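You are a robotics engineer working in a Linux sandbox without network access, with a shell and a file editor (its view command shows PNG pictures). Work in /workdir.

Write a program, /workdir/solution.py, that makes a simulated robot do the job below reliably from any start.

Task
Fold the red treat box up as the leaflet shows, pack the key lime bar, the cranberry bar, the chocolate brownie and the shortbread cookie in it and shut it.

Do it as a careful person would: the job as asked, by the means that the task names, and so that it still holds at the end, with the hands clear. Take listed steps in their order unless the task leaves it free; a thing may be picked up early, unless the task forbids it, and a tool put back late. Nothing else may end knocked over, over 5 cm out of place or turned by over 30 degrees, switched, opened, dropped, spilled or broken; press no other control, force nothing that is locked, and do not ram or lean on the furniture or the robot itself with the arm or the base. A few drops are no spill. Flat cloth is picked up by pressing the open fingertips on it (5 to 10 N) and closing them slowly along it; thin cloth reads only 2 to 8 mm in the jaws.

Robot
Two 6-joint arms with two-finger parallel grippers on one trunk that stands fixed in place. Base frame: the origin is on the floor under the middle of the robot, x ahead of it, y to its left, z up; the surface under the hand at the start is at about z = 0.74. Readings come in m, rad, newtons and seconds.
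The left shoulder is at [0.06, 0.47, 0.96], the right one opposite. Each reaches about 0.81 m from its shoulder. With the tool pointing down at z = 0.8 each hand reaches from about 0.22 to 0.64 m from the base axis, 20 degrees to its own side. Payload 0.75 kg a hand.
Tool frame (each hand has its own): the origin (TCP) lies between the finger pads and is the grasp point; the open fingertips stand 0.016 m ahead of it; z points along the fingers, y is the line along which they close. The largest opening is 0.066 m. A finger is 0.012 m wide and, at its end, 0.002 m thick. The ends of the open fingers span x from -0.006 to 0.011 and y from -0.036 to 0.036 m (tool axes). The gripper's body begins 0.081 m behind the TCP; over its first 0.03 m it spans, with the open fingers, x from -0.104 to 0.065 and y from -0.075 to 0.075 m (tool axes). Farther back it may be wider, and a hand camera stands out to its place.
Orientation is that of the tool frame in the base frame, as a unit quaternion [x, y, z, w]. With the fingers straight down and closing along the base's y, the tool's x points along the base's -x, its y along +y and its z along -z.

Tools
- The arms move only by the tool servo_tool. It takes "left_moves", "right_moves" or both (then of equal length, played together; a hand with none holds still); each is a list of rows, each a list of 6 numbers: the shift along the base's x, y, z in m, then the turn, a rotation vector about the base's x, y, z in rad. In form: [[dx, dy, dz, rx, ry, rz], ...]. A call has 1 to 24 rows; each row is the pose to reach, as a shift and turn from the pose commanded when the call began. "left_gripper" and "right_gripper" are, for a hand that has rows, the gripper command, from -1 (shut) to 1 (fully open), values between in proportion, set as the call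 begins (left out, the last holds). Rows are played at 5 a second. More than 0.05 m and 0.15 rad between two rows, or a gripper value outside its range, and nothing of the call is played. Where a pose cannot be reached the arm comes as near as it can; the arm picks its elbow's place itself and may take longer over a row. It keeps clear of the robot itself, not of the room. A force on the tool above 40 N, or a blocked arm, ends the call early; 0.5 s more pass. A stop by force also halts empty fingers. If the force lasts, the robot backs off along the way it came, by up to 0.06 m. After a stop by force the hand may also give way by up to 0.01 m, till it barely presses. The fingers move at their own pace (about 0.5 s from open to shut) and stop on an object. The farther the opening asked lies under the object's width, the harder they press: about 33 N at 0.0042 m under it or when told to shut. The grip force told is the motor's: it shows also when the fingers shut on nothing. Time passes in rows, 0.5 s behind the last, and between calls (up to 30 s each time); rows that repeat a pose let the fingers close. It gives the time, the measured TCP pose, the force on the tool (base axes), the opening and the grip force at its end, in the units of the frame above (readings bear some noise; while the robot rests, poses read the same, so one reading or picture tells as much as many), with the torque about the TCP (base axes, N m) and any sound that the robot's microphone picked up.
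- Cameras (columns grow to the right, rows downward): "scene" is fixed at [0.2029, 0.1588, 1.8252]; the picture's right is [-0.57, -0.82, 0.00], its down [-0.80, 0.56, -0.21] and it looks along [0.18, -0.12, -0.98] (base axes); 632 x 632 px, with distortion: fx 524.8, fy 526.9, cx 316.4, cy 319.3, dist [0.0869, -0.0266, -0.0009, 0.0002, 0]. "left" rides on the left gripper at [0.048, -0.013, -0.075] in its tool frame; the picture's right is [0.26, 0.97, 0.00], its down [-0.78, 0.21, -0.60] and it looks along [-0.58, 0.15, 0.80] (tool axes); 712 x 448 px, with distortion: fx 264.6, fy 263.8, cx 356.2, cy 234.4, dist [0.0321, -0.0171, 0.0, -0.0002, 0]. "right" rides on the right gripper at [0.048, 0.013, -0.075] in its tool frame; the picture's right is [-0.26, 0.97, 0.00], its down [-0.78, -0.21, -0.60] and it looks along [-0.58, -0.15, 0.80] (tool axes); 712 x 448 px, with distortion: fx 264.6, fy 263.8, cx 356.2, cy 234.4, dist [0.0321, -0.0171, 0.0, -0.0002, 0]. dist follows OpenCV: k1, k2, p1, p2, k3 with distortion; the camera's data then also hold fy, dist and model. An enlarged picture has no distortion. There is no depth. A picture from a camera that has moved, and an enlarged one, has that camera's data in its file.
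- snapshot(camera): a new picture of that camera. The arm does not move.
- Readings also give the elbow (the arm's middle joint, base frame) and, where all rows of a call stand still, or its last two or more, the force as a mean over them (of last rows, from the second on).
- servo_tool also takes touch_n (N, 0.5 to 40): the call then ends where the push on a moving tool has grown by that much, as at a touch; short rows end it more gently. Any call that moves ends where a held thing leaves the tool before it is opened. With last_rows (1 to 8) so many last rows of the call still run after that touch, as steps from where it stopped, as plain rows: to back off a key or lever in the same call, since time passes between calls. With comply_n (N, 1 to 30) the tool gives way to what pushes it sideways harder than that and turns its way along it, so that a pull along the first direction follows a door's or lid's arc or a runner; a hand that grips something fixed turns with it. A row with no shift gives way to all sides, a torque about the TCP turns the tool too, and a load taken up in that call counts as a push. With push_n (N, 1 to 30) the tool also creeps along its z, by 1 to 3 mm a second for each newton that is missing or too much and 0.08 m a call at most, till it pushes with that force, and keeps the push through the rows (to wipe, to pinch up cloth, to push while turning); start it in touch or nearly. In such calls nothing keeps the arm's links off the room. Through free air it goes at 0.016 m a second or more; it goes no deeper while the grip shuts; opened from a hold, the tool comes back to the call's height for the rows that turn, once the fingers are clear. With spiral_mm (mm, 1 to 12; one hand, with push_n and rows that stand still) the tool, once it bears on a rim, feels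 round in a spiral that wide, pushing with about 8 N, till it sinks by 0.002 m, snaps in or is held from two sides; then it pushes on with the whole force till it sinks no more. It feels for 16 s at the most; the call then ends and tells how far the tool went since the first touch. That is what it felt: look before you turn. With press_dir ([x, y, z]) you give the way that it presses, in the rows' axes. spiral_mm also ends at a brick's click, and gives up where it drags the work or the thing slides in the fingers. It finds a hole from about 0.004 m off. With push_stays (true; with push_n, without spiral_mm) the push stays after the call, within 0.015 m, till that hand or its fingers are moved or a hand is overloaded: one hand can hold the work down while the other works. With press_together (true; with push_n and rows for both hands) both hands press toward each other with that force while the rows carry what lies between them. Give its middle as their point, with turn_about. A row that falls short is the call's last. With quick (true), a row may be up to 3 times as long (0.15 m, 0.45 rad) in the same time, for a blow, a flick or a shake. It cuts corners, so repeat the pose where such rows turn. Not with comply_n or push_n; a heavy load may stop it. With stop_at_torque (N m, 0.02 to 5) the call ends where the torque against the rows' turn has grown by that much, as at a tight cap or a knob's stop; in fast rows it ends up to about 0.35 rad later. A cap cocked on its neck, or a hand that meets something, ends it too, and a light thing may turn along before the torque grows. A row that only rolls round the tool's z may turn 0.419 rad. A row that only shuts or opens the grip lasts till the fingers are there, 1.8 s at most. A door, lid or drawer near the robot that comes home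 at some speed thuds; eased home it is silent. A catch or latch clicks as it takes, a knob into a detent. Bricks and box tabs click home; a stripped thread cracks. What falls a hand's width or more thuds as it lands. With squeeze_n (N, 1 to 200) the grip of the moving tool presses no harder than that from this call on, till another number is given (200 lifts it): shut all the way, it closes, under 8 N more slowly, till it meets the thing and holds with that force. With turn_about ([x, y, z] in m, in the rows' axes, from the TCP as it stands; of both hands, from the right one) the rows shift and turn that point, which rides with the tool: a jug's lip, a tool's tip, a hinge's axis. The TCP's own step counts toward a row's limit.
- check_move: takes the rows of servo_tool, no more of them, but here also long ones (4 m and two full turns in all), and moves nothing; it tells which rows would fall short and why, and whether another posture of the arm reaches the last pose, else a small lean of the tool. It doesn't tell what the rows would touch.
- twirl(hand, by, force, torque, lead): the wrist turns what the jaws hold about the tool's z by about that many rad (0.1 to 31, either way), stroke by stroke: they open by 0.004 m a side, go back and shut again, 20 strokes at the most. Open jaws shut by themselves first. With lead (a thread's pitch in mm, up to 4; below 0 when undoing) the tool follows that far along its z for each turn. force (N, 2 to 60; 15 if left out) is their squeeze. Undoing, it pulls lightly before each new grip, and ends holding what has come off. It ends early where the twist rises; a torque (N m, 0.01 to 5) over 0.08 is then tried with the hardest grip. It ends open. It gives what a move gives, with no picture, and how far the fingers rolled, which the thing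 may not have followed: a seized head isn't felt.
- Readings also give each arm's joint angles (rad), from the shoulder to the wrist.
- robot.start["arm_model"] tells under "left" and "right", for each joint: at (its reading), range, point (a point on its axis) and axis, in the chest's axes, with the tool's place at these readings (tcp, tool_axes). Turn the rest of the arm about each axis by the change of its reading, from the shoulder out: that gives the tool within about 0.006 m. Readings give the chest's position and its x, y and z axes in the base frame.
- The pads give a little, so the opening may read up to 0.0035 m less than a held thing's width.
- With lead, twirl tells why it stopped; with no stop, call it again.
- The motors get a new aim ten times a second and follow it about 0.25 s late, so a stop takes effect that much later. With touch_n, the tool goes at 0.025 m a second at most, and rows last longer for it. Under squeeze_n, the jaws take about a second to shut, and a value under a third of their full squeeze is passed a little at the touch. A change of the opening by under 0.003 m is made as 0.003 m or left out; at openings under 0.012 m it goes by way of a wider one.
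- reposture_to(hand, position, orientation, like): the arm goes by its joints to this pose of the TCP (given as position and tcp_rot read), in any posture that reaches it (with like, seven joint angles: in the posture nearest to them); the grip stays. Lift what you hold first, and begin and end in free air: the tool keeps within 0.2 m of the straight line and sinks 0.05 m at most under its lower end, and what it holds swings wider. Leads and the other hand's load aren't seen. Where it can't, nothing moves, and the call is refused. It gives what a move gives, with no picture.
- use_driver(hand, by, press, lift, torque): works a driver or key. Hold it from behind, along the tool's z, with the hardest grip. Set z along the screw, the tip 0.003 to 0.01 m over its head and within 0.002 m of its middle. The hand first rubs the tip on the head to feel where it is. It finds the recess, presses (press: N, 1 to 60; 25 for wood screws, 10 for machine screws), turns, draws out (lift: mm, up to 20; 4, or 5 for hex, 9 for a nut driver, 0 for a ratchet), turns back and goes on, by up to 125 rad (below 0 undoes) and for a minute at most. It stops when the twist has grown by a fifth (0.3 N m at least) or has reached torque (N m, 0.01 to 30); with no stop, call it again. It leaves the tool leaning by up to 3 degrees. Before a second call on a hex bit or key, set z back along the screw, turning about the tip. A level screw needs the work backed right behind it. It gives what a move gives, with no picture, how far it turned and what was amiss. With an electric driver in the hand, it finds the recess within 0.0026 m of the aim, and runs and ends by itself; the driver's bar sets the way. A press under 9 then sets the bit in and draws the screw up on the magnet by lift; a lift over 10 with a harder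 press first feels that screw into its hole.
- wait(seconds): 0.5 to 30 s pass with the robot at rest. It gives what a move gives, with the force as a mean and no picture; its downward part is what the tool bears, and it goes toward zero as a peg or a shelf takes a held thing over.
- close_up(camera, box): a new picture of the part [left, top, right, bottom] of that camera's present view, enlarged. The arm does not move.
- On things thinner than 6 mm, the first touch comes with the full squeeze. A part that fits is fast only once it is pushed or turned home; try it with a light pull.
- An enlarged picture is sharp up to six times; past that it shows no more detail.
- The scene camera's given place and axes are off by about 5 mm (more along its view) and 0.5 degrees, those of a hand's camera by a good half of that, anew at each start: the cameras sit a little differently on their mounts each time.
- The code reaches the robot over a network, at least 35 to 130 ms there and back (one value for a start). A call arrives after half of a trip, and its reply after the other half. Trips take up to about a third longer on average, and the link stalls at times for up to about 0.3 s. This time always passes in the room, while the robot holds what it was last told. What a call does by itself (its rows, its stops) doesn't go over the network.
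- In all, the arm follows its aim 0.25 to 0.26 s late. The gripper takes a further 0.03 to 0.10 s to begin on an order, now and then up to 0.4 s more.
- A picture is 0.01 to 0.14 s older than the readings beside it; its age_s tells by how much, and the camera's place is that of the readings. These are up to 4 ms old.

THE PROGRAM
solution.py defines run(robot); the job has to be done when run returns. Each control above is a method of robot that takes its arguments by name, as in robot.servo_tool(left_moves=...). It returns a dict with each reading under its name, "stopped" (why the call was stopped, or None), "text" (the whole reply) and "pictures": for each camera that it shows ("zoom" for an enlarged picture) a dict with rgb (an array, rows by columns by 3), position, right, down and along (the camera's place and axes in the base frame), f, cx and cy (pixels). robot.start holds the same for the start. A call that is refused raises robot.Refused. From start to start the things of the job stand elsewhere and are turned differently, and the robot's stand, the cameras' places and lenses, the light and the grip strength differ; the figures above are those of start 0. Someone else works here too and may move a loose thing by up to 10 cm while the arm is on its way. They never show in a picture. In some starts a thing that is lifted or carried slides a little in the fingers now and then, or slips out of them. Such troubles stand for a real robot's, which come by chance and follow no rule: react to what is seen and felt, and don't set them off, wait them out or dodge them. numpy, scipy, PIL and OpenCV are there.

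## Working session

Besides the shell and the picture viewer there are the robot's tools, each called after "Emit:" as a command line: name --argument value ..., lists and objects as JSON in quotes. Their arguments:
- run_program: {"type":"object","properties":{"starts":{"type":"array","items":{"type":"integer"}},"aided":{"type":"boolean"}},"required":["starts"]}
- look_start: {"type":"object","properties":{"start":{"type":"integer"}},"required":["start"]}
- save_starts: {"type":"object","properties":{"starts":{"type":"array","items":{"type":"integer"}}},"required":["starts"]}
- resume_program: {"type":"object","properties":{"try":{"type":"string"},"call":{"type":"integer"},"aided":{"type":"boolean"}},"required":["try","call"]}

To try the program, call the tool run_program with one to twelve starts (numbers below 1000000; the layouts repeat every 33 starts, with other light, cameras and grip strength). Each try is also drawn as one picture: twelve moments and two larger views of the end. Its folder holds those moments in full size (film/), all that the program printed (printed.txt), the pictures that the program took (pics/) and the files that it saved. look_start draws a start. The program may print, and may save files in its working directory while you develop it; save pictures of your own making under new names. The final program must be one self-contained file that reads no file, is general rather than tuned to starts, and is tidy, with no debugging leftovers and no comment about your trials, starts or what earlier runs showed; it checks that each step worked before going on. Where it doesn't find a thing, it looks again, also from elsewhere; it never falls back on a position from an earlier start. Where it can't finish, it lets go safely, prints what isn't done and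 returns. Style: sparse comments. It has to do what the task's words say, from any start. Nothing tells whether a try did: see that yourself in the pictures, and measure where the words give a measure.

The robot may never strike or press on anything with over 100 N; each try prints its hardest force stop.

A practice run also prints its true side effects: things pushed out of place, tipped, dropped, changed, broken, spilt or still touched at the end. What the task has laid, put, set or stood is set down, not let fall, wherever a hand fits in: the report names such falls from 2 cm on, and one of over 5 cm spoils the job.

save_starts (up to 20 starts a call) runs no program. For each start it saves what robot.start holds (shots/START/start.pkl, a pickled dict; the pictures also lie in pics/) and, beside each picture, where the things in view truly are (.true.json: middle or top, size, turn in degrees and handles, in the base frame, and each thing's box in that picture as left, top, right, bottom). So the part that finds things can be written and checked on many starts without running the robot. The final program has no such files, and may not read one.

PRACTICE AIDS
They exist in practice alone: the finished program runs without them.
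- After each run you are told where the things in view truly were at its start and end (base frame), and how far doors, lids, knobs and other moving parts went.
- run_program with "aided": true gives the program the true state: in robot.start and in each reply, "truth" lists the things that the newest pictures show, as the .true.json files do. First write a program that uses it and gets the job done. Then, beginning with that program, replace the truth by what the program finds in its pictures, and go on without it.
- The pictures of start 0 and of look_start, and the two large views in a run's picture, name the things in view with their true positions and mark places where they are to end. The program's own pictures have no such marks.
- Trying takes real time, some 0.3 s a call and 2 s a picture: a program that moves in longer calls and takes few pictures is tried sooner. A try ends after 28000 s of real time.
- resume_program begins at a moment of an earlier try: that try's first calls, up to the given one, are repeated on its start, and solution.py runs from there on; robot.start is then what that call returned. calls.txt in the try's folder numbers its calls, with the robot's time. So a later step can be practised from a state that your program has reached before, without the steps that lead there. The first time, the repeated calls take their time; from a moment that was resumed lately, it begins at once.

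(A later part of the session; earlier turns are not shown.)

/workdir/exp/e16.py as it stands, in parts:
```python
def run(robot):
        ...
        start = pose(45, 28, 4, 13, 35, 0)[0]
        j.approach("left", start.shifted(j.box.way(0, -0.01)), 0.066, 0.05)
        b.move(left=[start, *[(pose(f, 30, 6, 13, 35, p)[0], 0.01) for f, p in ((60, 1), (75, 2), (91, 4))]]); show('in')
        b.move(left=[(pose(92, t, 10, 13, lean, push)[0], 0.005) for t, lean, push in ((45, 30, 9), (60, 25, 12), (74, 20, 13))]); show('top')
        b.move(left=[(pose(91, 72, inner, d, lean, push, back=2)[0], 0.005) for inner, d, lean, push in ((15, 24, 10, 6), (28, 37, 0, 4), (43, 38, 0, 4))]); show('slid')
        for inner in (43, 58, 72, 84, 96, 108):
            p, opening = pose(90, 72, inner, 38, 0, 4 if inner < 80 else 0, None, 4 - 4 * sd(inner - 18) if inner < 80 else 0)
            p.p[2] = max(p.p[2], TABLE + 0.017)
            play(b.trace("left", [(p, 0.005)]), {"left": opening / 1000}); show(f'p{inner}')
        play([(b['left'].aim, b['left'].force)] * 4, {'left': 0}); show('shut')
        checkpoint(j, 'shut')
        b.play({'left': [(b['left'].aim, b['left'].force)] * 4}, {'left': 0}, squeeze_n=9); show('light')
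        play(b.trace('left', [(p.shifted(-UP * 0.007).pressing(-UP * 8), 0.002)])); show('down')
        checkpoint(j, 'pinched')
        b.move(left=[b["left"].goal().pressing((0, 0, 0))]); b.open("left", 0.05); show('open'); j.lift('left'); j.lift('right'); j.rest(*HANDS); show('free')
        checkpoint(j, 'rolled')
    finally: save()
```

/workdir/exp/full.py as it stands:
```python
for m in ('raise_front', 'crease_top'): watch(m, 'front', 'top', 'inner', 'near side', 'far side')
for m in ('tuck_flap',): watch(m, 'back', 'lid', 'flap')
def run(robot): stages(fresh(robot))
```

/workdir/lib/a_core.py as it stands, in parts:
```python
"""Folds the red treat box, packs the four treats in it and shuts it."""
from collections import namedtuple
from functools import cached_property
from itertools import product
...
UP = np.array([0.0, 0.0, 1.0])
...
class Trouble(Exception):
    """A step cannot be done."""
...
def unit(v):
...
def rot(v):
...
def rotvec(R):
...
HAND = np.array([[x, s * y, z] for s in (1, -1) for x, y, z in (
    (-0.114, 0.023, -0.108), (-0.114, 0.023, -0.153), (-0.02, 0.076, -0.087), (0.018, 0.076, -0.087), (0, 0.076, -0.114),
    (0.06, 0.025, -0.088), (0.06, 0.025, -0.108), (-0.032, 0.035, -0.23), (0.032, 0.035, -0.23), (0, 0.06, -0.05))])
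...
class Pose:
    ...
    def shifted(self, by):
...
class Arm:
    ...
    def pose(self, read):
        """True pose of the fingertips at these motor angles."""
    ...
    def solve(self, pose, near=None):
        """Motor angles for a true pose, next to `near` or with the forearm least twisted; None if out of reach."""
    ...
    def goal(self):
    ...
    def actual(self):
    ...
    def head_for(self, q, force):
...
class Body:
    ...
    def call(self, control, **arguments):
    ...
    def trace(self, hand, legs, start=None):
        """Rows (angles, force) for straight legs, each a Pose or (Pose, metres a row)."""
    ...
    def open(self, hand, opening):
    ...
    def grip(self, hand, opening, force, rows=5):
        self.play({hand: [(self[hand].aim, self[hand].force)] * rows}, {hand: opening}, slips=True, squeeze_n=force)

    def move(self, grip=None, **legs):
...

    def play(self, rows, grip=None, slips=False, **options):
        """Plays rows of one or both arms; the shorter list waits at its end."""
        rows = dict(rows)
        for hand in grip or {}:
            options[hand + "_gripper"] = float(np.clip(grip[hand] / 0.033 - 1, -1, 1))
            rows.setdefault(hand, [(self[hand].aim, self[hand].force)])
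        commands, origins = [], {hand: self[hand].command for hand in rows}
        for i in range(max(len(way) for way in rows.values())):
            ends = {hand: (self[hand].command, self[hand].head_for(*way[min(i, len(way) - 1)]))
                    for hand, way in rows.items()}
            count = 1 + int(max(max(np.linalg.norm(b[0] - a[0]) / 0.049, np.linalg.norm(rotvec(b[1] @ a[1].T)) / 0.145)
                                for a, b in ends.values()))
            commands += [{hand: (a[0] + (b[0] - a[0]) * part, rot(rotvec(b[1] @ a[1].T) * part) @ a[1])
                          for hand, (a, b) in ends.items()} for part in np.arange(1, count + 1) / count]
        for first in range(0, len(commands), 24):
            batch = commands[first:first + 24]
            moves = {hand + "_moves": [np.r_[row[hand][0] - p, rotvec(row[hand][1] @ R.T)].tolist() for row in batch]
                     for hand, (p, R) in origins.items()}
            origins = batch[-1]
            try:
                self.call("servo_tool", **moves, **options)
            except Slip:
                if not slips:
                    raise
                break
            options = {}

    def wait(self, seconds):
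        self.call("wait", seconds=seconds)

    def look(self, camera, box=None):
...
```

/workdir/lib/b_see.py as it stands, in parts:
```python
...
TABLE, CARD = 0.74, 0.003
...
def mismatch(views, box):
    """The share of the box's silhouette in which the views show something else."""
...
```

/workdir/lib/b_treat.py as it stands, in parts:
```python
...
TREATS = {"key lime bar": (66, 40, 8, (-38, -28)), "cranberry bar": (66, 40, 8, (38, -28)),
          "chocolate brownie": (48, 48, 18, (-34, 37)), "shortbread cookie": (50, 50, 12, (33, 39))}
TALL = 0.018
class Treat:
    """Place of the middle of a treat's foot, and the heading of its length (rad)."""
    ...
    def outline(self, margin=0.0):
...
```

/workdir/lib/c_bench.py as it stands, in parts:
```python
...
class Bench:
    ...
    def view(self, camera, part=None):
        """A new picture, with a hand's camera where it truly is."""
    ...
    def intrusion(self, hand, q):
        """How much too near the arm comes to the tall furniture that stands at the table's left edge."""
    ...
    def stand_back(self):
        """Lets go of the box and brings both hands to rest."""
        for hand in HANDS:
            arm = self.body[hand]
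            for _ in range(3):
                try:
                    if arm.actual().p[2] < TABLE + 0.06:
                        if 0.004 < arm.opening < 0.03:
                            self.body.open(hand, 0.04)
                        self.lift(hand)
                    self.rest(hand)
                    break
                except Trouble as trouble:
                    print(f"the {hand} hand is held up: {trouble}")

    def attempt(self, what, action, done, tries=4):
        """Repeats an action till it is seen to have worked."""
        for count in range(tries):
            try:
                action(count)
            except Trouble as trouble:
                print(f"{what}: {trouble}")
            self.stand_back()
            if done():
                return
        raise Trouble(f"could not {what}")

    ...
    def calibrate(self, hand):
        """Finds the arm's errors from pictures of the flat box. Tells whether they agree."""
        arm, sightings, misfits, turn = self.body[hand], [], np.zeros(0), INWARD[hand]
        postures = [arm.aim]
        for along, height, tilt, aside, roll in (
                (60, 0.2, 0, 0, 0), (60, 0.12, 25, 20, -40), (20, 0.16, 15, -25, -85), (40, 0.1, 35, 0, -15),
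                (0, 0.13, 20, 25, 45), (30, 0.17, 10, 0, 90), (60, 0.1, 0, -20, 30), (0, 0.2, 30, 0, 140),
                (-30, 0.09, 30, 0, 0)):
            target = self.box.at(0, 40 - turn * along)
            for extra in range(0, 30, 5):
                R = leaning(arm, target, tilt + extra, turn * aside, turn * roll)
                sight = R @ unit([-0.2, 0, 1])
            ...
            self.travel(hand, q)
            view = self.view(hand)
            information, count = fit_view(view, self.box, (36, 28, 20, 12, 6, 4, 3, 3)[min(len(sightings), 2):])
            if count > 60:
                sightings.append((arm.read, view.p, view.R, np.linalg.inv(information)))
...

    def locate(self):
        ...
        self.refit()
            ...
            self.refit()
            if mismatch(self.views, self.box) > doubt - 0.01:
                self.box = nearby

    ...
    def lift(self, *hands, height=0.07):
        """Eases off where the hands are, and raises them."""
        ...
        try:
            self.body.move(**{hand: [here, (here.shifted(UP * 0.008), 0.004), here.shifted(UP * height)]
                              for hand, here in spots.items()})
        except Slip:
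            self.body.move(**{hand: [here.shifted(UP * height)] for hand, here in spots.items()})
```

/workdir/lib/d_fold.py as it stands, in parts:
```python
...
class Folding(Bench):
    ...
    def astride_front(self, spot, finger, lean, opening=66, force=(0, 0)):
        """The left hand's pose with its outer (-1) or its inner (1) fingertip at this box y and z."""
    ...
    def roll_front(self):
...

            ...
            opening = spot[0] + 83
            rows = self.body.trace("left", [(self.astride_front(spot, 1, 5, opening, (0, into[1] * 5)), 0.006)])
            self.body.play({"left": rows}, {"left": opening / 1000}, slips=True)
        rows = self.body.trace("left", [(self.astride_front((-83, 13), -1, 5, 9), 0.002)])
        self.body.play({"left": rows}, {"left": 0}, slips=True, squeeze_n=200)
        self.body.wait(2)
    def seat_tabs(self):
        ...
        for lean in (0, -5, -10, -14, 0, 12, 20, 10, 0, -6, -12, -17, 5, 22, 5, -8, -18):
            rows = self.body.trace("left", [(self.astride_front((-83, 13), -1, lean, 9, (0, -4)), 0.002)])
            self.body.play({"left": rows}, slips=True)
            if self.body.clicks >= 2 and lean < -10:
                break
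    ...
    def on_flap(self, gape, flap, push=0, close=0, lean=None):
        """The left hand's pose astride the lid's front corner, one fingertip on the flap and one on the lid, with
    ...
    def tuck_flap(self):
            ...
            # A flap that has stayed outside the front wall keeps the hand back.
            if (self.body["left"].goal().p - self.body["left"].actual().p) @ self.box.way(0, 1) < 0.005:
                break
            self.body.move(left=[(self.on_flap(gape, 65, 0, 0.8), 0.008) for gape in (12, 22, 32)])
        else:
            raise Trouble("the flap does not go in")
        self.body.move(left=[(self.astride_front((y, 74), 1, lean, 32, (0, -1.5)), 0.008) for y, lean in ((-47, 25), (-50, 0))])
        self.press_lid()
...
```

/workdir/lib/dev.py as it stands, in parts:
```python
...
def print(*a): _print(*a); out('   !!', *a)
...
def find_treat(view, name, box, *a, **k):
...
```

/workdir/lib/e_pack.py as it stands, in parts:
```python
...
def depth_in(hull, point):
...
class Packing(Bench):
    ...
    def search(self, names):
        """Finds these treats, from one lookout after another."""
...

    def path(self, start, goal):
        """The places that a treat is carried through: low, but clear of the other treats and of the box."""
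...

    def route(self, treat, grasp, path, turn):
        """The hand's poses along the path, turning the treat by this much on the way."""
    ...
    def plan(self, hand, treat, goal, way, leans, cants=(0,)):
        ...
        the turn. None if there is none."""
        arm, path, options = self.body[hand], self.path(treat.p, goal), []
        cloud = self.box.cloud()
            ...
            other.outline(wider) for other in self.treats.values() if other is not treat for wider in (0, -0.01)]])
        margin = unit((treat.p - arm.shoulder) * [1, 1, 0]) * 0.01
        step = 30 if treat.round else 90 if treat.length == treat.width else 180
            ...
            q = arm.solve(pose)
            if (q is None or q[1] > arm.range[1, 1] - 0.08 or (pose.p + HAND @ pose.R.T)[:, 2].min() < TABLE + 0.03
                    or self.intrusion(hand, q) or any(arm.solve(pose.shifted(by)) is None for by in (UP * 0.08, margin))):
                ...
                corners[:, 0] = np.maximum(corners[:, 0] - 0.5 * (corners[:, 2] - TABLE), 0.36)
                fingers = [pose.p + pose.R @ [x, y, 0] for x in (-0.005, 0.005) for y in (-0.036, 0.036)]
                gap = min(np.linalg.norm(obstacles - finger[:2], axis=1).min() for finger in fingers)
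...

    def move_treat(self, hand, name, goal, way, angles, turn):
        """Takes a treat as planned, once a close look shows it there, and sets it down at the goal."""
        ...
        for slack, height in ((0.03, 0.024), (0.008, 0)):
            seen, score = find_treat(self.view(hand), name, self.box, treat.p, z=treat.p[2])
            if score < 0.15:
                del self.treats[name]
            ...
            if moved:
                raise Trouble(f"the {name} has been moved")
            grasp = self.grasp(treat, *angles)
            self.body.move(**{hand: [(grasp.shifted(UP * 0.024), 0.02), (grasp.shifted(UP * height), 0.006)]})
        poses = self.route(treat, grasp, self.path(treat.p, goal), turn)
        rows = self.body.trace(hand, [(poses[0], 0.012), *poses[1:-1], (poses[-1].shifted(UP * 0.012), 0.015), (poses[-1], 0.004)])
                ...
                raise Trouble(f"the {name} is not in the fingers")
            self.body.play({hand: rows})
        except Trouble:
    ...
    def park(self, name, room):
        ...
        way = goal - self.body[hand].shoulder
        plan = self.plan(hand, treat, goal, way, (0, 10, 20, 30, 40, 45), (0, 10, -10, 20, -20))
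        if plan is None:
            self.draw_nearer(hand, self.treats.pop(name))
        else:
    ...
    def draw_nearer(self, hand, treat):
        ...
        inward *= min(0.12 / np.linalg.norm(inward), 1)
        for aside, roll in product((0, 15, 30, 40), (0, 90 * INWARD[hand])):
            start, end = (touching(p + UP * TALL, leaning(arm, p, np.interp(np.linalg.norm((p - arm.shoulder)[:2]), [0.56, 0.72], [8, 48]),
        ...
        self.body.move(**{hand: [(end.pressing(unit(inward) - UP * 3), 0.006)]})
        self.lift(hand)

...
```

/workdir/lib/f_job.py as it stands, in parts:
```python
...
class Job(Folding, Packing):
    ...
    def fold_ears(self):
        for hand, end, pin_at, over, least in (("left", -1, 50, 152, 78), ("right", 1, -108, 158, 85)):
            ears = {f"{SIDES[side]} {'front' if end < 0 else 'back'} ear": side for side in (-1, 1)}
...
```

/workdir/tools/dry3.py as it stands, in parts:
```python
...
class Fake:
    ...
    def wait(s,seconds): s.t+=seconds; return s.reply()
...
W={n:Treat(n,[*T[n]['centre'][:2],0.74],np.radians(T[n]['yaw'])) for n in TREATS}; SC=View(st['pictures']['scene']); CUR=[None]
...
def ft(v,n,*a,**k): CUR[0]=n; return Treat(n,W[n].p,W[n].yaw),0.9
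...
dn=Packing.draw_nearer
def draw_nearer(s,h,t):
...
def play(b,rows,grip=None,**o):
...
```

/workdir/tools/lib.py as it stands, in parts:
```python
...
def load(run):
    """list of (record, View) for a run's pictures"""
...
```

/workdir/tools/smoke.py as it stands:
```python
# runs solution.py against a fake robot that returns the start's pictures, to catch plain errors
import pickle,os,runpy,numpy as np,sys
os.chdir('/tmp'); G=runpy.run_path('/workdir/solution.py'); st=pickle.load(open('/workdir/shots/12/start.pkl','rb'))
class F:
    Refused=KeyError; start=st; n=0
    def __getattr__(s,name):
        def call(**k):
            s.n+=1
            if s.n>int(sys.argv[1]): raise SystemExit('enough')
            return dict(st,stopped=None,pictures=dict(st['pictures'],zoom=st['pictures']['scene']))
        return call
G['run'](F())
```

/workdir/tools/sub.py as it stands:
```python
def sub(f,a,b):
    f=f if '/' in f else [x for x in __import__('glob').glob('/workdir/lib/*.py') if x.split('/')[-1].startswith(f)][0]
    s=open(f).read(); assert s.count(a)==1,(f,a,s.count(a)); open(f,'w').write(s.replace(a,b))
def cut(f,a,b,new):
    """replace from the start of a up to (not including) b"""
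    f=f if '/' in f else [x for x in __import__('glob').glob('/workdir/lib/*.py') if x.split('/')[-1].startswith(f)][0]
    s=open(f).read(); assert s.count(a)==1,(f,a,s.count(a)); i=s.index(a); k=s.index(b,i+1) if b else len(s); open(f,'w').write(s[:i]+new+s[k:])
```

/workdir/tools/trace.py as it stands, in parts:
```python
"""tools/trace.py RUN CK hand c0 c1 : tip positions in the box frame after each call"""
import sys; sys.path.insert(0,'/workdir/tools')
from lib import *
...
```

```bash
cd /workdir; cp -r lib old/lib_058; cat > /tmp/e.py <<'E'
import sys; sys.path.insert(0,'/workdir/tools')
from sub import *
# A: go on after a slip unless something is carried
sub('a_','''{hand: opening}, slips=True, squeeze_n=force)''','''{hand: opening}, squeeze_n=force)''')
cut('a_','    def play(self, rows','    def wait(self','''    def play(self, rows, grip=None, holding=False, **options):
        """Plays rows of one or both arms; the shorter list waits at its end.
        Card that slides from between the fingers ends the move only if they are holding it."""
        rows = dict(rows)
        for hand in grip or {}:
            options[hand + "_gripper"] = float(np.clip(grip[hand] / 0.033 - 1, -1, 1))
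            rows.setdefault(hand, [(self[hand].aim, self[hand].force)])
        commands, numbers, origins = [], [], {hand: self[hand].command for hand in rows}
        for i in range(max(len(way) for way in rows.values())):
            ends = {hand: (self[hand].command, self[hand].head_for(*way[min(i, len(way) - 1)]))
                    for hand, way in rows.items()}
            count = 1 + int(max(max(np.linalg.norm(b[0] - a[0]) / 0.049, np.linalg.norm(rotvec(b[1] @ a[1].T)) / 0.145)
                                for a, b in ends.values()))
            numbers += [i] * count
            commands += [{hand: (a[0] + (b[0] - a[0]) * part, rot(rotvec(b[1] @ a[1].T) * part) @ a[1])
                          for hand, (a, b) in ends.items()} for part in np.arange(1, count + 1) / count]
        for first in range(0, len(commands), 24):
            batch = commands[first:first + 24]
            moves = {hand + "_moves": [np.r_[row[hand][0] - p, rotvec(row[hand][1] @ R.T)].tolist() for row in batch]
                     for hand, (p, R) in origins.items()}
            origins = batch[-1]
            try:
                self.call("servo_tool", **moves, **({} if first else options))
            except Slip as slip:
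                if holding:
                    raise
                row = re.search(r"row (\\d+)", str(slip))
                reached = numbers[first + min(int(row[1]) if row else len(batch), len(batch)) - 1]
                return self.play({hand: way[min(reached, len(way) - 1):] for hand, way in rows.items()}, **options)

''')
sub('a_','from collections import namedtuple','import re\nfrom collections import namedtuple')
sub('a_','''    def wait(self, seconds):
        self.call("wait", seconds=seconds)''','''    def wait(self, seconds):
        with suppress(Slip):
            self.call("wait", seconds=seconds)''')
sub('a_','from functools import','from contextlib import suppress\nfrom functools import')
sub('c_','''        try:
            self.body.move(**{hand: [here, (here.shifted(UP * 0.008), 0.004), here.shifted(UP * height)]
                              for hand, here in spots.items()})
        except Slip:
            self.body.move(**{hand: [here.shifted(UP * height)] for hand, here in spots.items()})''','''        self.body.move(**{hand: [here, (here.shifted(UP * 0.008), 0.004), here.shifted(UP * height)]
                          for hand, here in spots.items()})''')
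sub('d_','{"left": opening / 1000}, slips=True)','{"left": opening / 1000})')
sub('d_','{"left": 0}, slips=True, squeeze_n=200)','{"left": 0}, squeeze_n=200)')
sub('d_','''            rows = self.body.trace("left", [(self.astride_front((-83, 13), -1, lean, 9, (0, -4)), 0.002)])
            self.body.play({"left": rows}, slips=True)
''','''            self.body.move(left=[(self.astride_front((-83, 13), -1, lean, 9, (0, -4)), 0.002)])
''')
sub('d_','''            rows = self.body.trace("left", [(self.astride_front(spot, 1, 5, opening, (0, into[1] * 5)), 0.006)])
            self.body.play({"left": rows}, {"left": opening / 1000})
''','''            self.body.move({"left": opening / 1000}, left=[(self.astride_front(spot, 1, 5, opening, (0, into[1] * 5)), 0.006)])
''')
sub('e_','self.body.play({hand: rows})','self.body.play({hand: rows}, holding=True)')
E
python3 /tmp/e.py; grep -n 'slips' lib/*.py; for s in 16 19 2 7; do grep -A0 -n 'left the tool' runs/058_start$s/dev.txt | cut -c1-60; done; python3 tools/trace.py 058_start2 293 left 294 312 2>/dev/null | head -20; ls runs/058_start2 runs/058_start19 | grep ck_2 | tr '\n' ' '
```

```text
68:   c215 t378  stopped in row 6 (left hand): the held thin
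69:   !! prise up the inner: stopped in row 6 (left hand): t
--
94:   c308 t524  stopped in row 2 (left hand): the held thin
--
174:   c546 t967  stopped in row 4 (left hand): the held thi
175:   !! shut the lid: stopped in row 4 (left hand): the he
85:   c273 t486  stopped in row 2 (left hand): the held thin
93:   c300 t544  stopped in row 2 (left hand): the held thin
91:   c304 t526  stopped in row 1 (left hand): the held thin
294 servo 0 w65.8 [  29. -255.  213.] [ -37. -248.  214.] F [ 0.  0. -4.]  
295 repos 0 w65.8 [  28. -255.  214.] [ -37. -248.  214.] F [-0.  1. -2.]  
296 servo 0 w65.8 [  28. -254.  214.] [ -37. -248.  215.] F [-1.  1. -3.]  
297 repos 0 w65.8 [   1. -115.  108.] [   2. -181.  102.] F [-1.  1.  3.]  
298 servo 18 w66.1 [  2. -48.  20.] [   1. -114.   15.] F [-2.  3.  7.]  
299 servo 3 w39.2 [  3. -45.  22.] [  2. -84.  19.] F [ 6. -7.  3.]  
300 servo 2 w31.8 [  2. -51.  16.] [  2. -82.  14.] F [-3.  2.  1.]  stopped in row 2 (left hand): the held t
301 servo 1 w26.6 [ -0. -54.  16.] [ -0. -81.  13.] F [-2.  5.  0.]  
302 servo 5 w14.3 [ -3. -64.  23.] [ -3. -78.  22.] F [-7.  9. -5.]  
303 wait 0 w13.6 [ -3. -65.  24.] [ -3. -78.  22.] F [-6.  7. -4.]  
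304 servo 3 w8.0 [ -2. -72.  18.] [ -2. -80.  18.] F [ 6. -6.  2.]  
305 servo 3 w8.4 [ -3. -70.  19.] [ -3. -78.  20.] F [ 5. -8.  4.]  
306 servo 3 w9.1 [ -4. -70.  21.] [ -4. -79.  22.] F [ 7. -8.  6.] click, click 
307 servo 3 w10.5 [ -5. -69.  23.] [ -5. -79.  25.] F [  7. -11.   9.]  
308 servo 1 w10.5 [ -5. -68.  23.] [ -5. -79.  25.] F [ 6. -9.  6.]  
309 servo 1 w65.8 [ -6. -40.  17.] [  -6. -105.   31.] F [-5.  5. -1.]  
310 servo 6 w65.8 [-11. -36. 116.] [ -11. -100.  131.] F [ 1. -1. -5.]  
311 repos 0 w65.8 [  29. -254.  211.] [ -36. -247.  211.] F [-8.  6. -0.]  
312 servo 0 w65.8 [  30. -254.  211.] [ -36. -248.  211.] F [-7.  6.  0.]  
ck_221.pkl ck_266.pkl ck_296.pkl ck_203.pkl ck_225.pkl ck_261.pkl ck_293.pkl 
```

```bash
cd /workdir; python3 - <<'E'
import pickle,numpy as np
for s,a,b in ((2,297,304),(16,543,549)):
    L=pickle.load(open(f'/workdir/runs/058_start{s}/log.pkl','rb'))
    for i,(n,kw,r) in enumerate(L):
        if a<=i+1<=b and 'right_position' in r: print(s,i+1,n,[k for k in kw if 'moves' in k],r['right_position'],r['right_force'],(r.get('stopped') or '')[:130])
E
```

```text
2 297 reposture_to [] [0.4269, 0.0149, 0.7622] [1.1, -0.6, 25.9] 
2 298 servo_tool ['left_moves'] [0.427, 0.015, 0.7622] [1.1, -0.6, 23.8] 
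2 299 servo_tool ['left_moves'] [0.427, 0.015, 0.7622] [0.2, -0.7, 25.8] 
2 300 servo_tool ['left_moves'] [0.4268, 0.015, 0.7626] [-3.1, -4.5, 3.8] stopped in row 2 (left hand): the held thing left the tool; the commanded pose is now the measured one
2 301 servo_tool ['left_moves'] [0.4277, 0.0146, 0.7627] [-2.2, -2.7, 0.9] 
2 302 servo_tool ['left_moves'] [0.4285, 0.0145, 0.7636] [-2.8, -2.5, 2.2] 
2 303 wait [] [0.4286, 0.0147, 0.7638] [-1.6, -2.8, 1.0] 
2 304 servo_tool ['left_moves'] [0.4283, 0.0148, 0.7637] [-2.3, -1.8, 1.0] 
16 544 servo_tool ['left_moves', 'right_moves'] [0.4344, -0.0095, 0.8019] [-0.4, 0.4, 0.8] 
16 546 servo_tool ['left_moves'] [0.4346, -0.0099, 0.8016] [-1.8, -0.8, 0.9] stopped in row 4 (left hand): the held thing left the tool; the commanded pose is now the measured one
16 547 reposture_to [] [0.4346, -0.01, 0.8016] [-1.1, -0.4, 0.9] 
16 548 servo_tool ['left_moves'] [0.4347, -0.01, 0.8016] [-1.3, -0.8, 0.0] 
16 549 servo_tool ['right_moves'] [0.4365, -0.0048, 0.8869] [0.3, -0.2, -5.9] 
```

```bash
cd /workdir; cat > /tmp/e.py <<'E'
import sys; sys.path.insert(0,'/workdir/tools')
from sub import *
sub('a_','''        commands, numbers, origins = [], [], {hand: self[hand].command for hand in rows}
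''','''        pressing = {hand: [(arm.aim, arm.force * part) for part in (0.4, 0.7, 1)]
                    for hand, arm in self.arms.items() if arm.force.any()}
        commands, numbers, origins = [], [], {hand: self[hand].command for hand in rows}
''')
sub('a_','''                return self.play({hand: way[min(reached, len(way) - 1):] for hand, way in rows.items()}, **options)''',
'''                rest = {hand: way[min(reached, len(way) - 1):] for hand, way in rows.items()}
                return self.play(pressing | rest, **options)''')
# B
sub('d_','''            if (self.body["left"].goal().p - self.body["left"].actual().p) @ self.box.way(0, 1) < 0.005:
                break
            self.body.move(left=[(self.on_flap(gape, 65, 0, 0.8), 0.008) for gape in (12, 22, 32)])
        else:
            raise Trouble("the flap does not go in")
''','''            if force == 14 or (self.body["left"].goal().p - self.body["left"].actual().p) @ self.box.way(0, 1) < 0.005:
                break
            self.body.move(left=[(self.on_flap(gape, 65, 0, 0.8), 0.008) for gape in (12, 22, 32)])
''')
# C
sub('c_','''    def attempt(self, what''','''    def back_out(self):
        """Draws hands that may be caught in the box back along their fingers."""
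        for hand, arm in self.body.arms.items():
            here = arm.actual()
            if here.p[2] < TABLE + 0.17 and np.linalg.norm(self.box.cloud() - here.p, axis=1).min() < 0.04:
                with suppress(Trouble):
                    if 0.002 < arm.opening < 0.03:
                        self.body.open(hand, 0.04)
                    self.body.move(**{hand: [here, (here.shifted(here.R[:, 2] * -0.05), 0.01)]})

    def attempt(self, what''')
sub('c_','''                print(f"{what}: {trouble}")
            self.stand_back()''','''                print(f"{what}: {trouble}")
                self.back_out()
            self.stand_back()''')
sub('c_','''                        if 0.004 < arm.opening < 0.03:
                            self.body.open(hand, 0.04)
                        self.lift(hand)''','''                        self.lift(hand)''')
# D
sub('f_','("right", 1, -108, 158, 85)','("right", 1, -108, 165, 88)')
# E
sub('c_','''            if mismatch(self.views, self.box) > doubt - 0.01:''','''            if mismatch(self.views, self.box) > doubt - 0.01 - 0.8 * np.linalg.norm(self.box.p - nearby.p):''')
# F
cut('e_','    def path(self','    def route(','''    def path(self, treat, goal):
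        """The places that a treat is carried through: low, but clear of the other treats and of the box."""
        points = np.linspace(treat.p, goal, 4 + int(np.linalg.norm(goal - treat.p) / 0.025))
        cloud = np.vstack([self.box.cloud(), *[[*corner, TABLE + TALL + 0.006] for other in self.treats.values()
                                               if other is not treat for corner in other.outline()]])
        gaps = np.linalg.norm(points[:, None, :2] - cloud[:, :2], axis=2)
        points[:, 2] = np.maximum((cloud[:, 2] + 0.014 - np.maximum(gaps - 0.055, 0) * 1.5).max(1), TABLE + 0.026)
        return np.vstack([points, goal])

''')
sub('e_','self.body[hand], self.path(treat.p, goal), []','self.body[hand], self.path(treat, goal), []')
sub('e_','self.path(treat.p, goal), turn)','self.path(treat, goal), turn)')
sub('e_','(0, 10, -10, 20, -20))','(0, 8, -8, 14, -14))')
E
python3 /tmp/e.py; sed -n '/def plan/,/return None/p' lib/e_pack.py | head -5; cat tools/dry3.py | head -80
```

```text
    def plan(self, hand, treat, goal, way, leans, cants=(0,)):
        """The best way to take the treat and bring it to the goal with its length along way: the grasp's angles and
        the turn. None if there is none."""
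        arm, path, options = self.body[hand], self.path(treat, goal), []
        cloud = self.box.cloud()
# kinematic clearance check with faked vision: dry3.py START [stage ...]
import sys,pickle,os,json,glob,numpy as np
from scipy.spatial import cKDTree
from scipy.spatial.transform import Rotation as Rot
G={}; exec(compile(''.join(open(f'/workdir/lib/{n}.py').read() for n in ('a_core','b_see','b_treat','c_bench','d_fold','e_pack','f_job')),'solution.py','exec'),G); globals().update({k:v for k,v in G.items() if not k.startswith('__')})
S=int(sys.argv[1]); st=pickle.load(open(f'/workdir/shots/{S}/start.pkl','rb')); T={}
for fn in glob.glob(f'/workdir/shots/{S}/pics/000_*.true.json'):
    d=json.load(open(fn)); T.update({t['name']:t for t in (d['things'] if isinstance(d,dict) else d)})
src=open('/workdir/tools/dry2.py').read(); exec(src[src.index('def grid'):src.index('class Fake')])
class Fake:
    Refused=RuntimeError; start=st; w={'left':0.066,'right':0.066}; t=0
    def reply(s):
        r=dict(st,clock=s.t,stopped=None,text='',heard='click click')
        for h,a in j.body.arms.items():
            p,R=a.chain(a.aim)[:2]; r[h+'_position']=list(p); r[h+'_tcp_rot']=list(Rot.from_matrix(R).as_quat()); r[h+'_joint angles']=list(np.insert(a.aim,2,0)); r[h+'_gripper_width']=s.w[h]
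        return r
    def reposture_to(s,hand,like,**k): j.body[hand].aim=np.delete(like,2); s.t+=2.5; return s.reply()
    def servo_tool(s,**k): s.t+=0.6+0.2*max(len(v) for n,v in k.items() if 'moves' in n); return s.reply()
    def wait(s,seconds): s.t+=seconds; return s.reply()
f=Fake(); j=Job(f); t=T['red treat box']; j.box=Box([*t['centre'][:2],0.74],rot(UP*np.radians(t['yaw'])))
W={n:Treat(n,[*T[n]['centre'][:2],0.74],np.radians(T[n]['yaw'])) for n in TREATS}; SC=View(st['pictures']['scene']); CUR=[None]
Bench.view=lambda s,*a:SC; Bench.locate=lambda s:None; Bench.survey=lambda s:(s.rest('right','left'),paint(s),s.chart(SC),[s.chart(View(st['pictures'][h])) for h in HANDS])
def paint(s): s.table[np.ix_((MAP_X>0.3)&(MAP_X<0.6),(MAP_Y>-0.46)&(MAP_Y<float(os.environ.get('EDGE',{3:0.6,7:0.6,18:0.555,16:0.5,19:0.52}.get(S,0.48)))))]=1
def stands(s,n,a,*k): s.box.angles[n]=a; return True
Job.ear_angle=lambda s,n:s.box.angles[n]
if os.environ.get('SHIFT'):
    for h,a in j.body.arms.items(): a.shift=np.array(eval(os.environ['SHIFT']))*[1,INWARD[h],1]/1000
Bench.stands=stands; G['fit_view']=lambda *a:(None,0); cal=Bench.calibrate; Bench.calibrate=lambda s,h:cal(s,h) or True
def ft(v,n,*a,**k): CUR[0]=n; return Treat(n,W[n].p,W[n].yaw),0.9
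G['find_treat']=ft; mt=Packing.move_treat
def move_treat(s,h,n,goal,way,angles,turn):
    print('   move',h,n[:3],W[n].p[:2].round(3),goal[:2].round(3),angles,round(np.degrees(turn))); mt(s,h,n,goal,way,angles,turn); W[n]=s.treats[n]
Packing.move_treat=move_treat
dn=Packing.draw_nearer
def draw_nearer(s,h,t):
    dn(s,h,t); W[t.name]=Treat(t.name,t.p+unit((s.body[h].shoulder-t.p)*[1,1,0])*0.11,t.yaw); print('   drawn',t.name)
Packing.draw_nearer=draw_nearer
if os.environ.get("OFF"):
    db=Folding.drag_box; x,y,a=eval(os.environ["OFF"]); Job.in_place=lambda s,*k:getattr(s,"dragged",0)
    def drag(s): db(s); s.dragged=1; s.box=Box(PLACE.at(x,y),rot(UP*np.radians(a))@PLACE.R,s.box.angles)
    Folding.drag_box=drag
if os.environ.get("RETRY"):
    rf=Folding.roll_front; Folding.roll_front=lambda s:(rf(s),s.seat_tabs(),s.rest("left"),rf(s))
DYN=os.environ.get('DYN'); M={}; play0=Body.play
def note(k,v,info=''):
    if k not in M or v<M[k][0]: M[k]=(v,info)
def play(b,rows,grip=None,**o):
    for h,w in (grip or {}).items(): f.w[h]=W[CUR[0]].width if o.get('squeeze_n')==SQUEEZE else w+0.007 if 11<o.get('squeeze_n',0)<18 else w
    tag=sys._getframe(1); names=[]
    while tag and len(names)<4:
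        if tag.f_code.co_name not in ('move','<module>','anchor','travel'): names.append(f'{tag.f_code.co_name}')
        tag=tag.f_back
    tag='<'.join(names[:2]); T=cKDTree(j.box.cloud()); C={h:cloud(h,f.w[h]) for h in HANDS}
    for i in range(0,max([len(r) for r in rows.values()]+[0]),2):
        V={}
        for h in HANDS:
            a=b[h]; q=rows[h][min(i,len(rows[h])-1)][0] if h in rows else a.aim; p,R,_,pts=a.chain(q); p=p+a.shift; pts=pts+a.shift; body,fin=(c@R.T+p for c in C[h])
            fore=pts[2]+(pts[3]-pts[2])*np.linspace(0,1,16)[:,None]; V[h]=np.vstack([body,fin]),fore
            if h in rows:
                note('table',body[:,2].min()-0.74,tag); note('box',min(T.query(body)[0].min(),T.query(fore)[0].min()-0.035),tag); A=np.vstack([body,fin])
                if 'dry' in o: note('fingers',T.query(fin)[0].min(),tag)
                note('leaflet',(0.60+0.55*(A[:,2]-0.74)-A[:,0]).min(),tag); note('lim',np.minimum(q-a.range[:,0],a.range[:,1]-q).min()/1000*57.3,tag)
                B_=np.vstack([A,fore+[0,0.03,0]]); note('shelf',np.maximum(0.41-B_[:,0],(j.edge if DYN else 0.44)-B_[:,1]).min(),tag); low=A[A[:,2]<0.86]; note('platform',(low[:,0].min() if len(low) else 1)-0.17,tag)
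                if 'dry' not in o: note('q4',abs(q[4])/1000*57.3,tag); prev=rows[h][min(i,len(rows[h])-1)-1][0] if 0<i else a.aim; note('-dq',-abs(q-prev).max()*57.3/1000,tag)
        (A,fa),(B,fb)=V['left'],V['right']; tb=cKDTree(B)
        note('hands',min(tb.query(A)[0].min(),tb.query(fa)[0].min()-0.035,cKDTree(A).query(fb)[0].min()-0.035),tag)
    if 'dry' not in o: return play0(b,rows,grip,**o)
anchor0=Body.anchor
def anchor(b,h,q):
    a=b[h]; play(b,{h:[(a.aim+(q-a.aim)*t,np.zeros(3)) for t in np.linspace(0,1,20)[1:]]},dry=True); anchor0(b,h,q)
Body.anchor=anchor; Body.play=play
lim=dict(table=25,box=15,leaflet=-150,q4=15,lim=8,platform=20,hands=30,fingers=12,shelf=15); lim['-dq']=-17
for s in sys.argv[2:] or ('get_ready','fold_sides','fold_ears','fold_front','fold_lid','fold_back','pack','shut'):
    M.clear(); t0=f.t
    if s=='fold': j.box.angles|={n:90 for n in NAMES if n!='floor'}|dict(back=48,lid=0,flap=66); continue
    try: getattr(j,s)()
    except Trouble as e: print('TROUBLE',e)
    print(S,s,f'{f.t-t0:.0f}s',' '.join(f"{k}={v*1000:.0f}[{i}]" for k,(v,i) in M.items() if v*1000<lim[k]))
```

```bash
cd /workdir; cat > /tmp/e.py <<'E'
import sys; sys.path.insert(0,'/workdir/tools')
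from sub import *
cut('e_','        cloud = self.box.cloud()\n        obstacles','        margin = unit','''        cloud = self.box.cloud()
        walls = np.vstack([cloud[cloud[:, 2] > TABLE + 0.01, :2], arm.shoulder[:2]])
        others = [other.outline().astype(np.float32) for other in self.treats.values() if other is not treat]
''')
cut('e_','            if (q is None or q[1] >','            short = ','''            fingers = [pose.p + pose.R @ [x, side * y, z] for x in (-0.008, 0.007) for side in (1, -1)
                       for y, z in ((0.033, 0), (0.041, -0.016))]
            gap = min([-depth_in(outline, finger) for outline in others for finger in fingers], default=1)
            if (q is None or gap < 0.003 or q[1] > arm.range[1, 1] - 0.08 or self.intrusion(hand, q)
                    or (pose.p + HAND @ pose.R.T)[:, 2].min() < TABLE + 0.03
                    or any(arm.solve(pose.shifted(by)) is None for by in (UP * 0.08, margin))):
                continue
            gap = min(gap, *[np.linalg.norm(walls - finger[:2], axis=1).min() for finger in fingers])
''')
cut('e_','                fingers = [pose.p + pose.R @ [x, y, 0]','                risk = ','')
sub('e_','''            seen, score = find_treat(self.view(hand), name, self.box, treat.p, z=treat.p[2])
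''','''            view = self.view(hand)
            seen, score = find_treat(view, name, self.box, treat.p, z=treat.p[2])
''')
sub('e_','''                raise Trouble(f"the {name} has been moved")
''','''                raise Trouble(f"the {name} has been moved")
            if height:
                self.mind_neighbours(view, treat)
''')
sub('e_','''    def move_treat(self''','''    def mind_neighbours(self, view, treat):
        """Makes sure that no other treat has come to lie next to this one."""
        for name in sorted(set(TREATS) - self.packed - {treat.name}):
            seen, score = find_treat(view, name, self.box, treat.p, 0.08)
            known = [other.p for other in self.treats.values()]
            if score > 0.3 and np.linalg.norm(np.array(known) - seen.p, axis=1).min() > 0.025:
                self.treats[name] = seen
                raise Trouble(f"the {name} has been moved")

    def move_treat(self''')
sub('e_','self.draw_nearer(hand, self.treats.pop(name))','self.draw_nearer(hand, self.treats.pop(name), goal)')
cut('e_','    def draw_nearer','        for aside, roll','''    def draw_nearer(self, hand, treat, goal):
        """Draws a treat that the fingers cannot take where it lies toward the goal, under a light fingertip."""
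        arm = self.body[hand]
        inward = unit((goal - treat.p) * [1, 1, 0] - [1e-4, 0, 0]) * np.clip(np.linalg.norm(goal - treat.p), 0.05, 0.12)
''')
sub('tools/dry3.py','''def draw_nearer(s,h,t):
    dn(s,h,t); W[t.name]=Treat(t.name,t.p+unit((s.body[h].shoulder-t.p)*[1,1,0])*0.11,t.yaw); print('   drawn',t.name)''','''def draw_nearer(s,h,t,g):
    dn(s,h,t,g); W[t.name]=Treat(t.name,t.p+unit(g-t.p)*np.clip(np.linalg.norm(g-t.p),0.05,0.12)*0.9,t.yaw); print('   drawn',t.name,t.p[:2].round(2),W[t.name].p[:2].round(2))''')
sub('tools/dry3.py','def ft(v,n,*a,**k): CUR[0]=n;','Packing.mind_neighbours=lambda *a:None\ndef ft(v,n,*a,**k): CUR[0]=n;')
E
python3 /tmp/e.py; for s in $(seq 0 19); do (DYN=1 python3 tools/dry3.py $s get_ready fold pack > /tmp/d$s.txt 2>&1 &) ; done; sleep 100; for s in $(seq 0 19); do echo $s $(grep -v '(.*, [0-9]*, 0) \|^[0-9]* [a-z_]* [0-9]*s $' /tmp/d$s.txt | cut -c1-170); done
```

```text
0 0 get_ready 98s shelf=-18[rest<<lambda>] 0 pack 97s lim=8[move_treat<move_treat] q4=13[move_treat<move_treat]
1
2
3
4
5
6 6 get_ready 108s q4=15[drag_box<<lambda>]
7 7 get_ready 106s lim=4[calibrate<<lambda>]
8
9
10 10 get_ready 94s q4=12[press<drag_box] move left cho [0.627 0.401] [0.59 0.36] (270, 20, 8) -41
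11 11 get_ready 89s q4=11[press<drag_box] move left key [0.712 0.385] [0.55 0.25] (0, 20, 14) 1 11 pack 119s lim=7[move_treat<move_treat]
12
13
14
15
16
17 17 get_ready 99s q4=15[drag_box<<lambda>]
18
19
```

```bash
cd /workdir; sleep 45; nproc; pgrep -f dry3 | wc -l; for s in $(seq 0 19); do echo $s $(grep -v '(.*, [0-9]*, 0) \|^[0-9]* [a-z_]* [0-9]*s $' /tmp/d$s.txt | cut -c1-170); done
```

```text
2
0
0 0 get_ready 98s shelf=-18[rest<<lambda>] 0 pack 97s lim=8[move_treat<move_treat] q4=13[move_treat<move_treat]
1 1 get_ready 90s q4=15[lift<drag_box] drawn key lime bar [0.76 0.31] [0.65 0.31] move left key [0.649 0.31 ] [0.58 0.31] (180, 0, -8) -81 1 pack 156s lim=7[move_treat<move_treat] q4=11[move_treat<move_treat] -dq=-21[move_treat<move_treat]
2 2 get_ready 106s shelf=-20[rest<<lambda>] q4=10[press<drag_box] move left cra [0.451 0.403] [0.45 0.36] (180, 30, 8) -84 move left cho [0.677 0.378] [0.59 0.36] (180, 10, 8) 28 2 pack 134s lim=7[move_treat<move_treat] q4=9[move_treat<move_treat] -dq=-17[lift<stand_back]
3 3 get_ready 112s q4=15[drag_box<<lambda>] move left cra [0.614 0.514] [0.59 0.48] (180, 0, 14) -14
4 4 get_ready 114s lim=4[calibrate<<lambda>] q4=15[press<drag_box]
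5 move left cra [0.671 0.222] [0.57 0.27] (180, 30, 14) 55
6 6 get_ready 108s q4=15[drag_box<<lambda>]
7 7 get_ready 106s lim=4[calibrate<<lambda>]
8 8 get_ready 142s shelf=-15[rest<<lambda>] q4=14[press<drag_box]
9 9 get_ready 106s lim=4[calibrate<<lambda>] shelf=-3[rest<<lambda>] q4=15[lift<drag_box]
10 10 get_ready 94s q4=12[press<drag_box] move left cho [0.627 0.401] [0.59 0.36] (270, 20, 8) -41
11 11 get_ready 89s q4=11[press<drag_box] move left key [0.712 0.385] [0.55 0.25] (0, 20, 14) 1 11 pack 119s lim=7[move_treat<move_treat]
12 12 get_ready 139s q4=15[lift<drag_box]
13 13 get_ready 104s shelf=-27[rest<<lambda>] move left cho [0.645 0.135] [0.55 0.23] (0, 30, -8) -15
14
15 15 get_ready 113s q4=14[press<drag_box] move left cho [0.677 0.266] [0.58 0.3 ] (90, 30, 8) 42 15 pack 115s -dq=-17[move_treat<move_treat]
16 16 get_ready 118s shelf=13[rest<<lambda>] q4=9[press<drag_box] move left cho [0.462 0.434] [0.46 0.38] (0, 40, 8) -104 16 pack 117s q4=9[lift<stand_back] -dq=-30[lift<stand_back]
17 17 get_ready 99s q4=15[drag_box<<lambda>]
18 18 get_ready 105s shelf=-7[rest<<lambda>] q4=11[press<drag_box]
19
```

```bash
cd /workdir; echo "def run(robot): stages(fresh(robot))" > exp/full.py; ./mk exp/full.py && python3 tools/smoke.py 30 2>&1 | tail -3
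```

```text
enough
```

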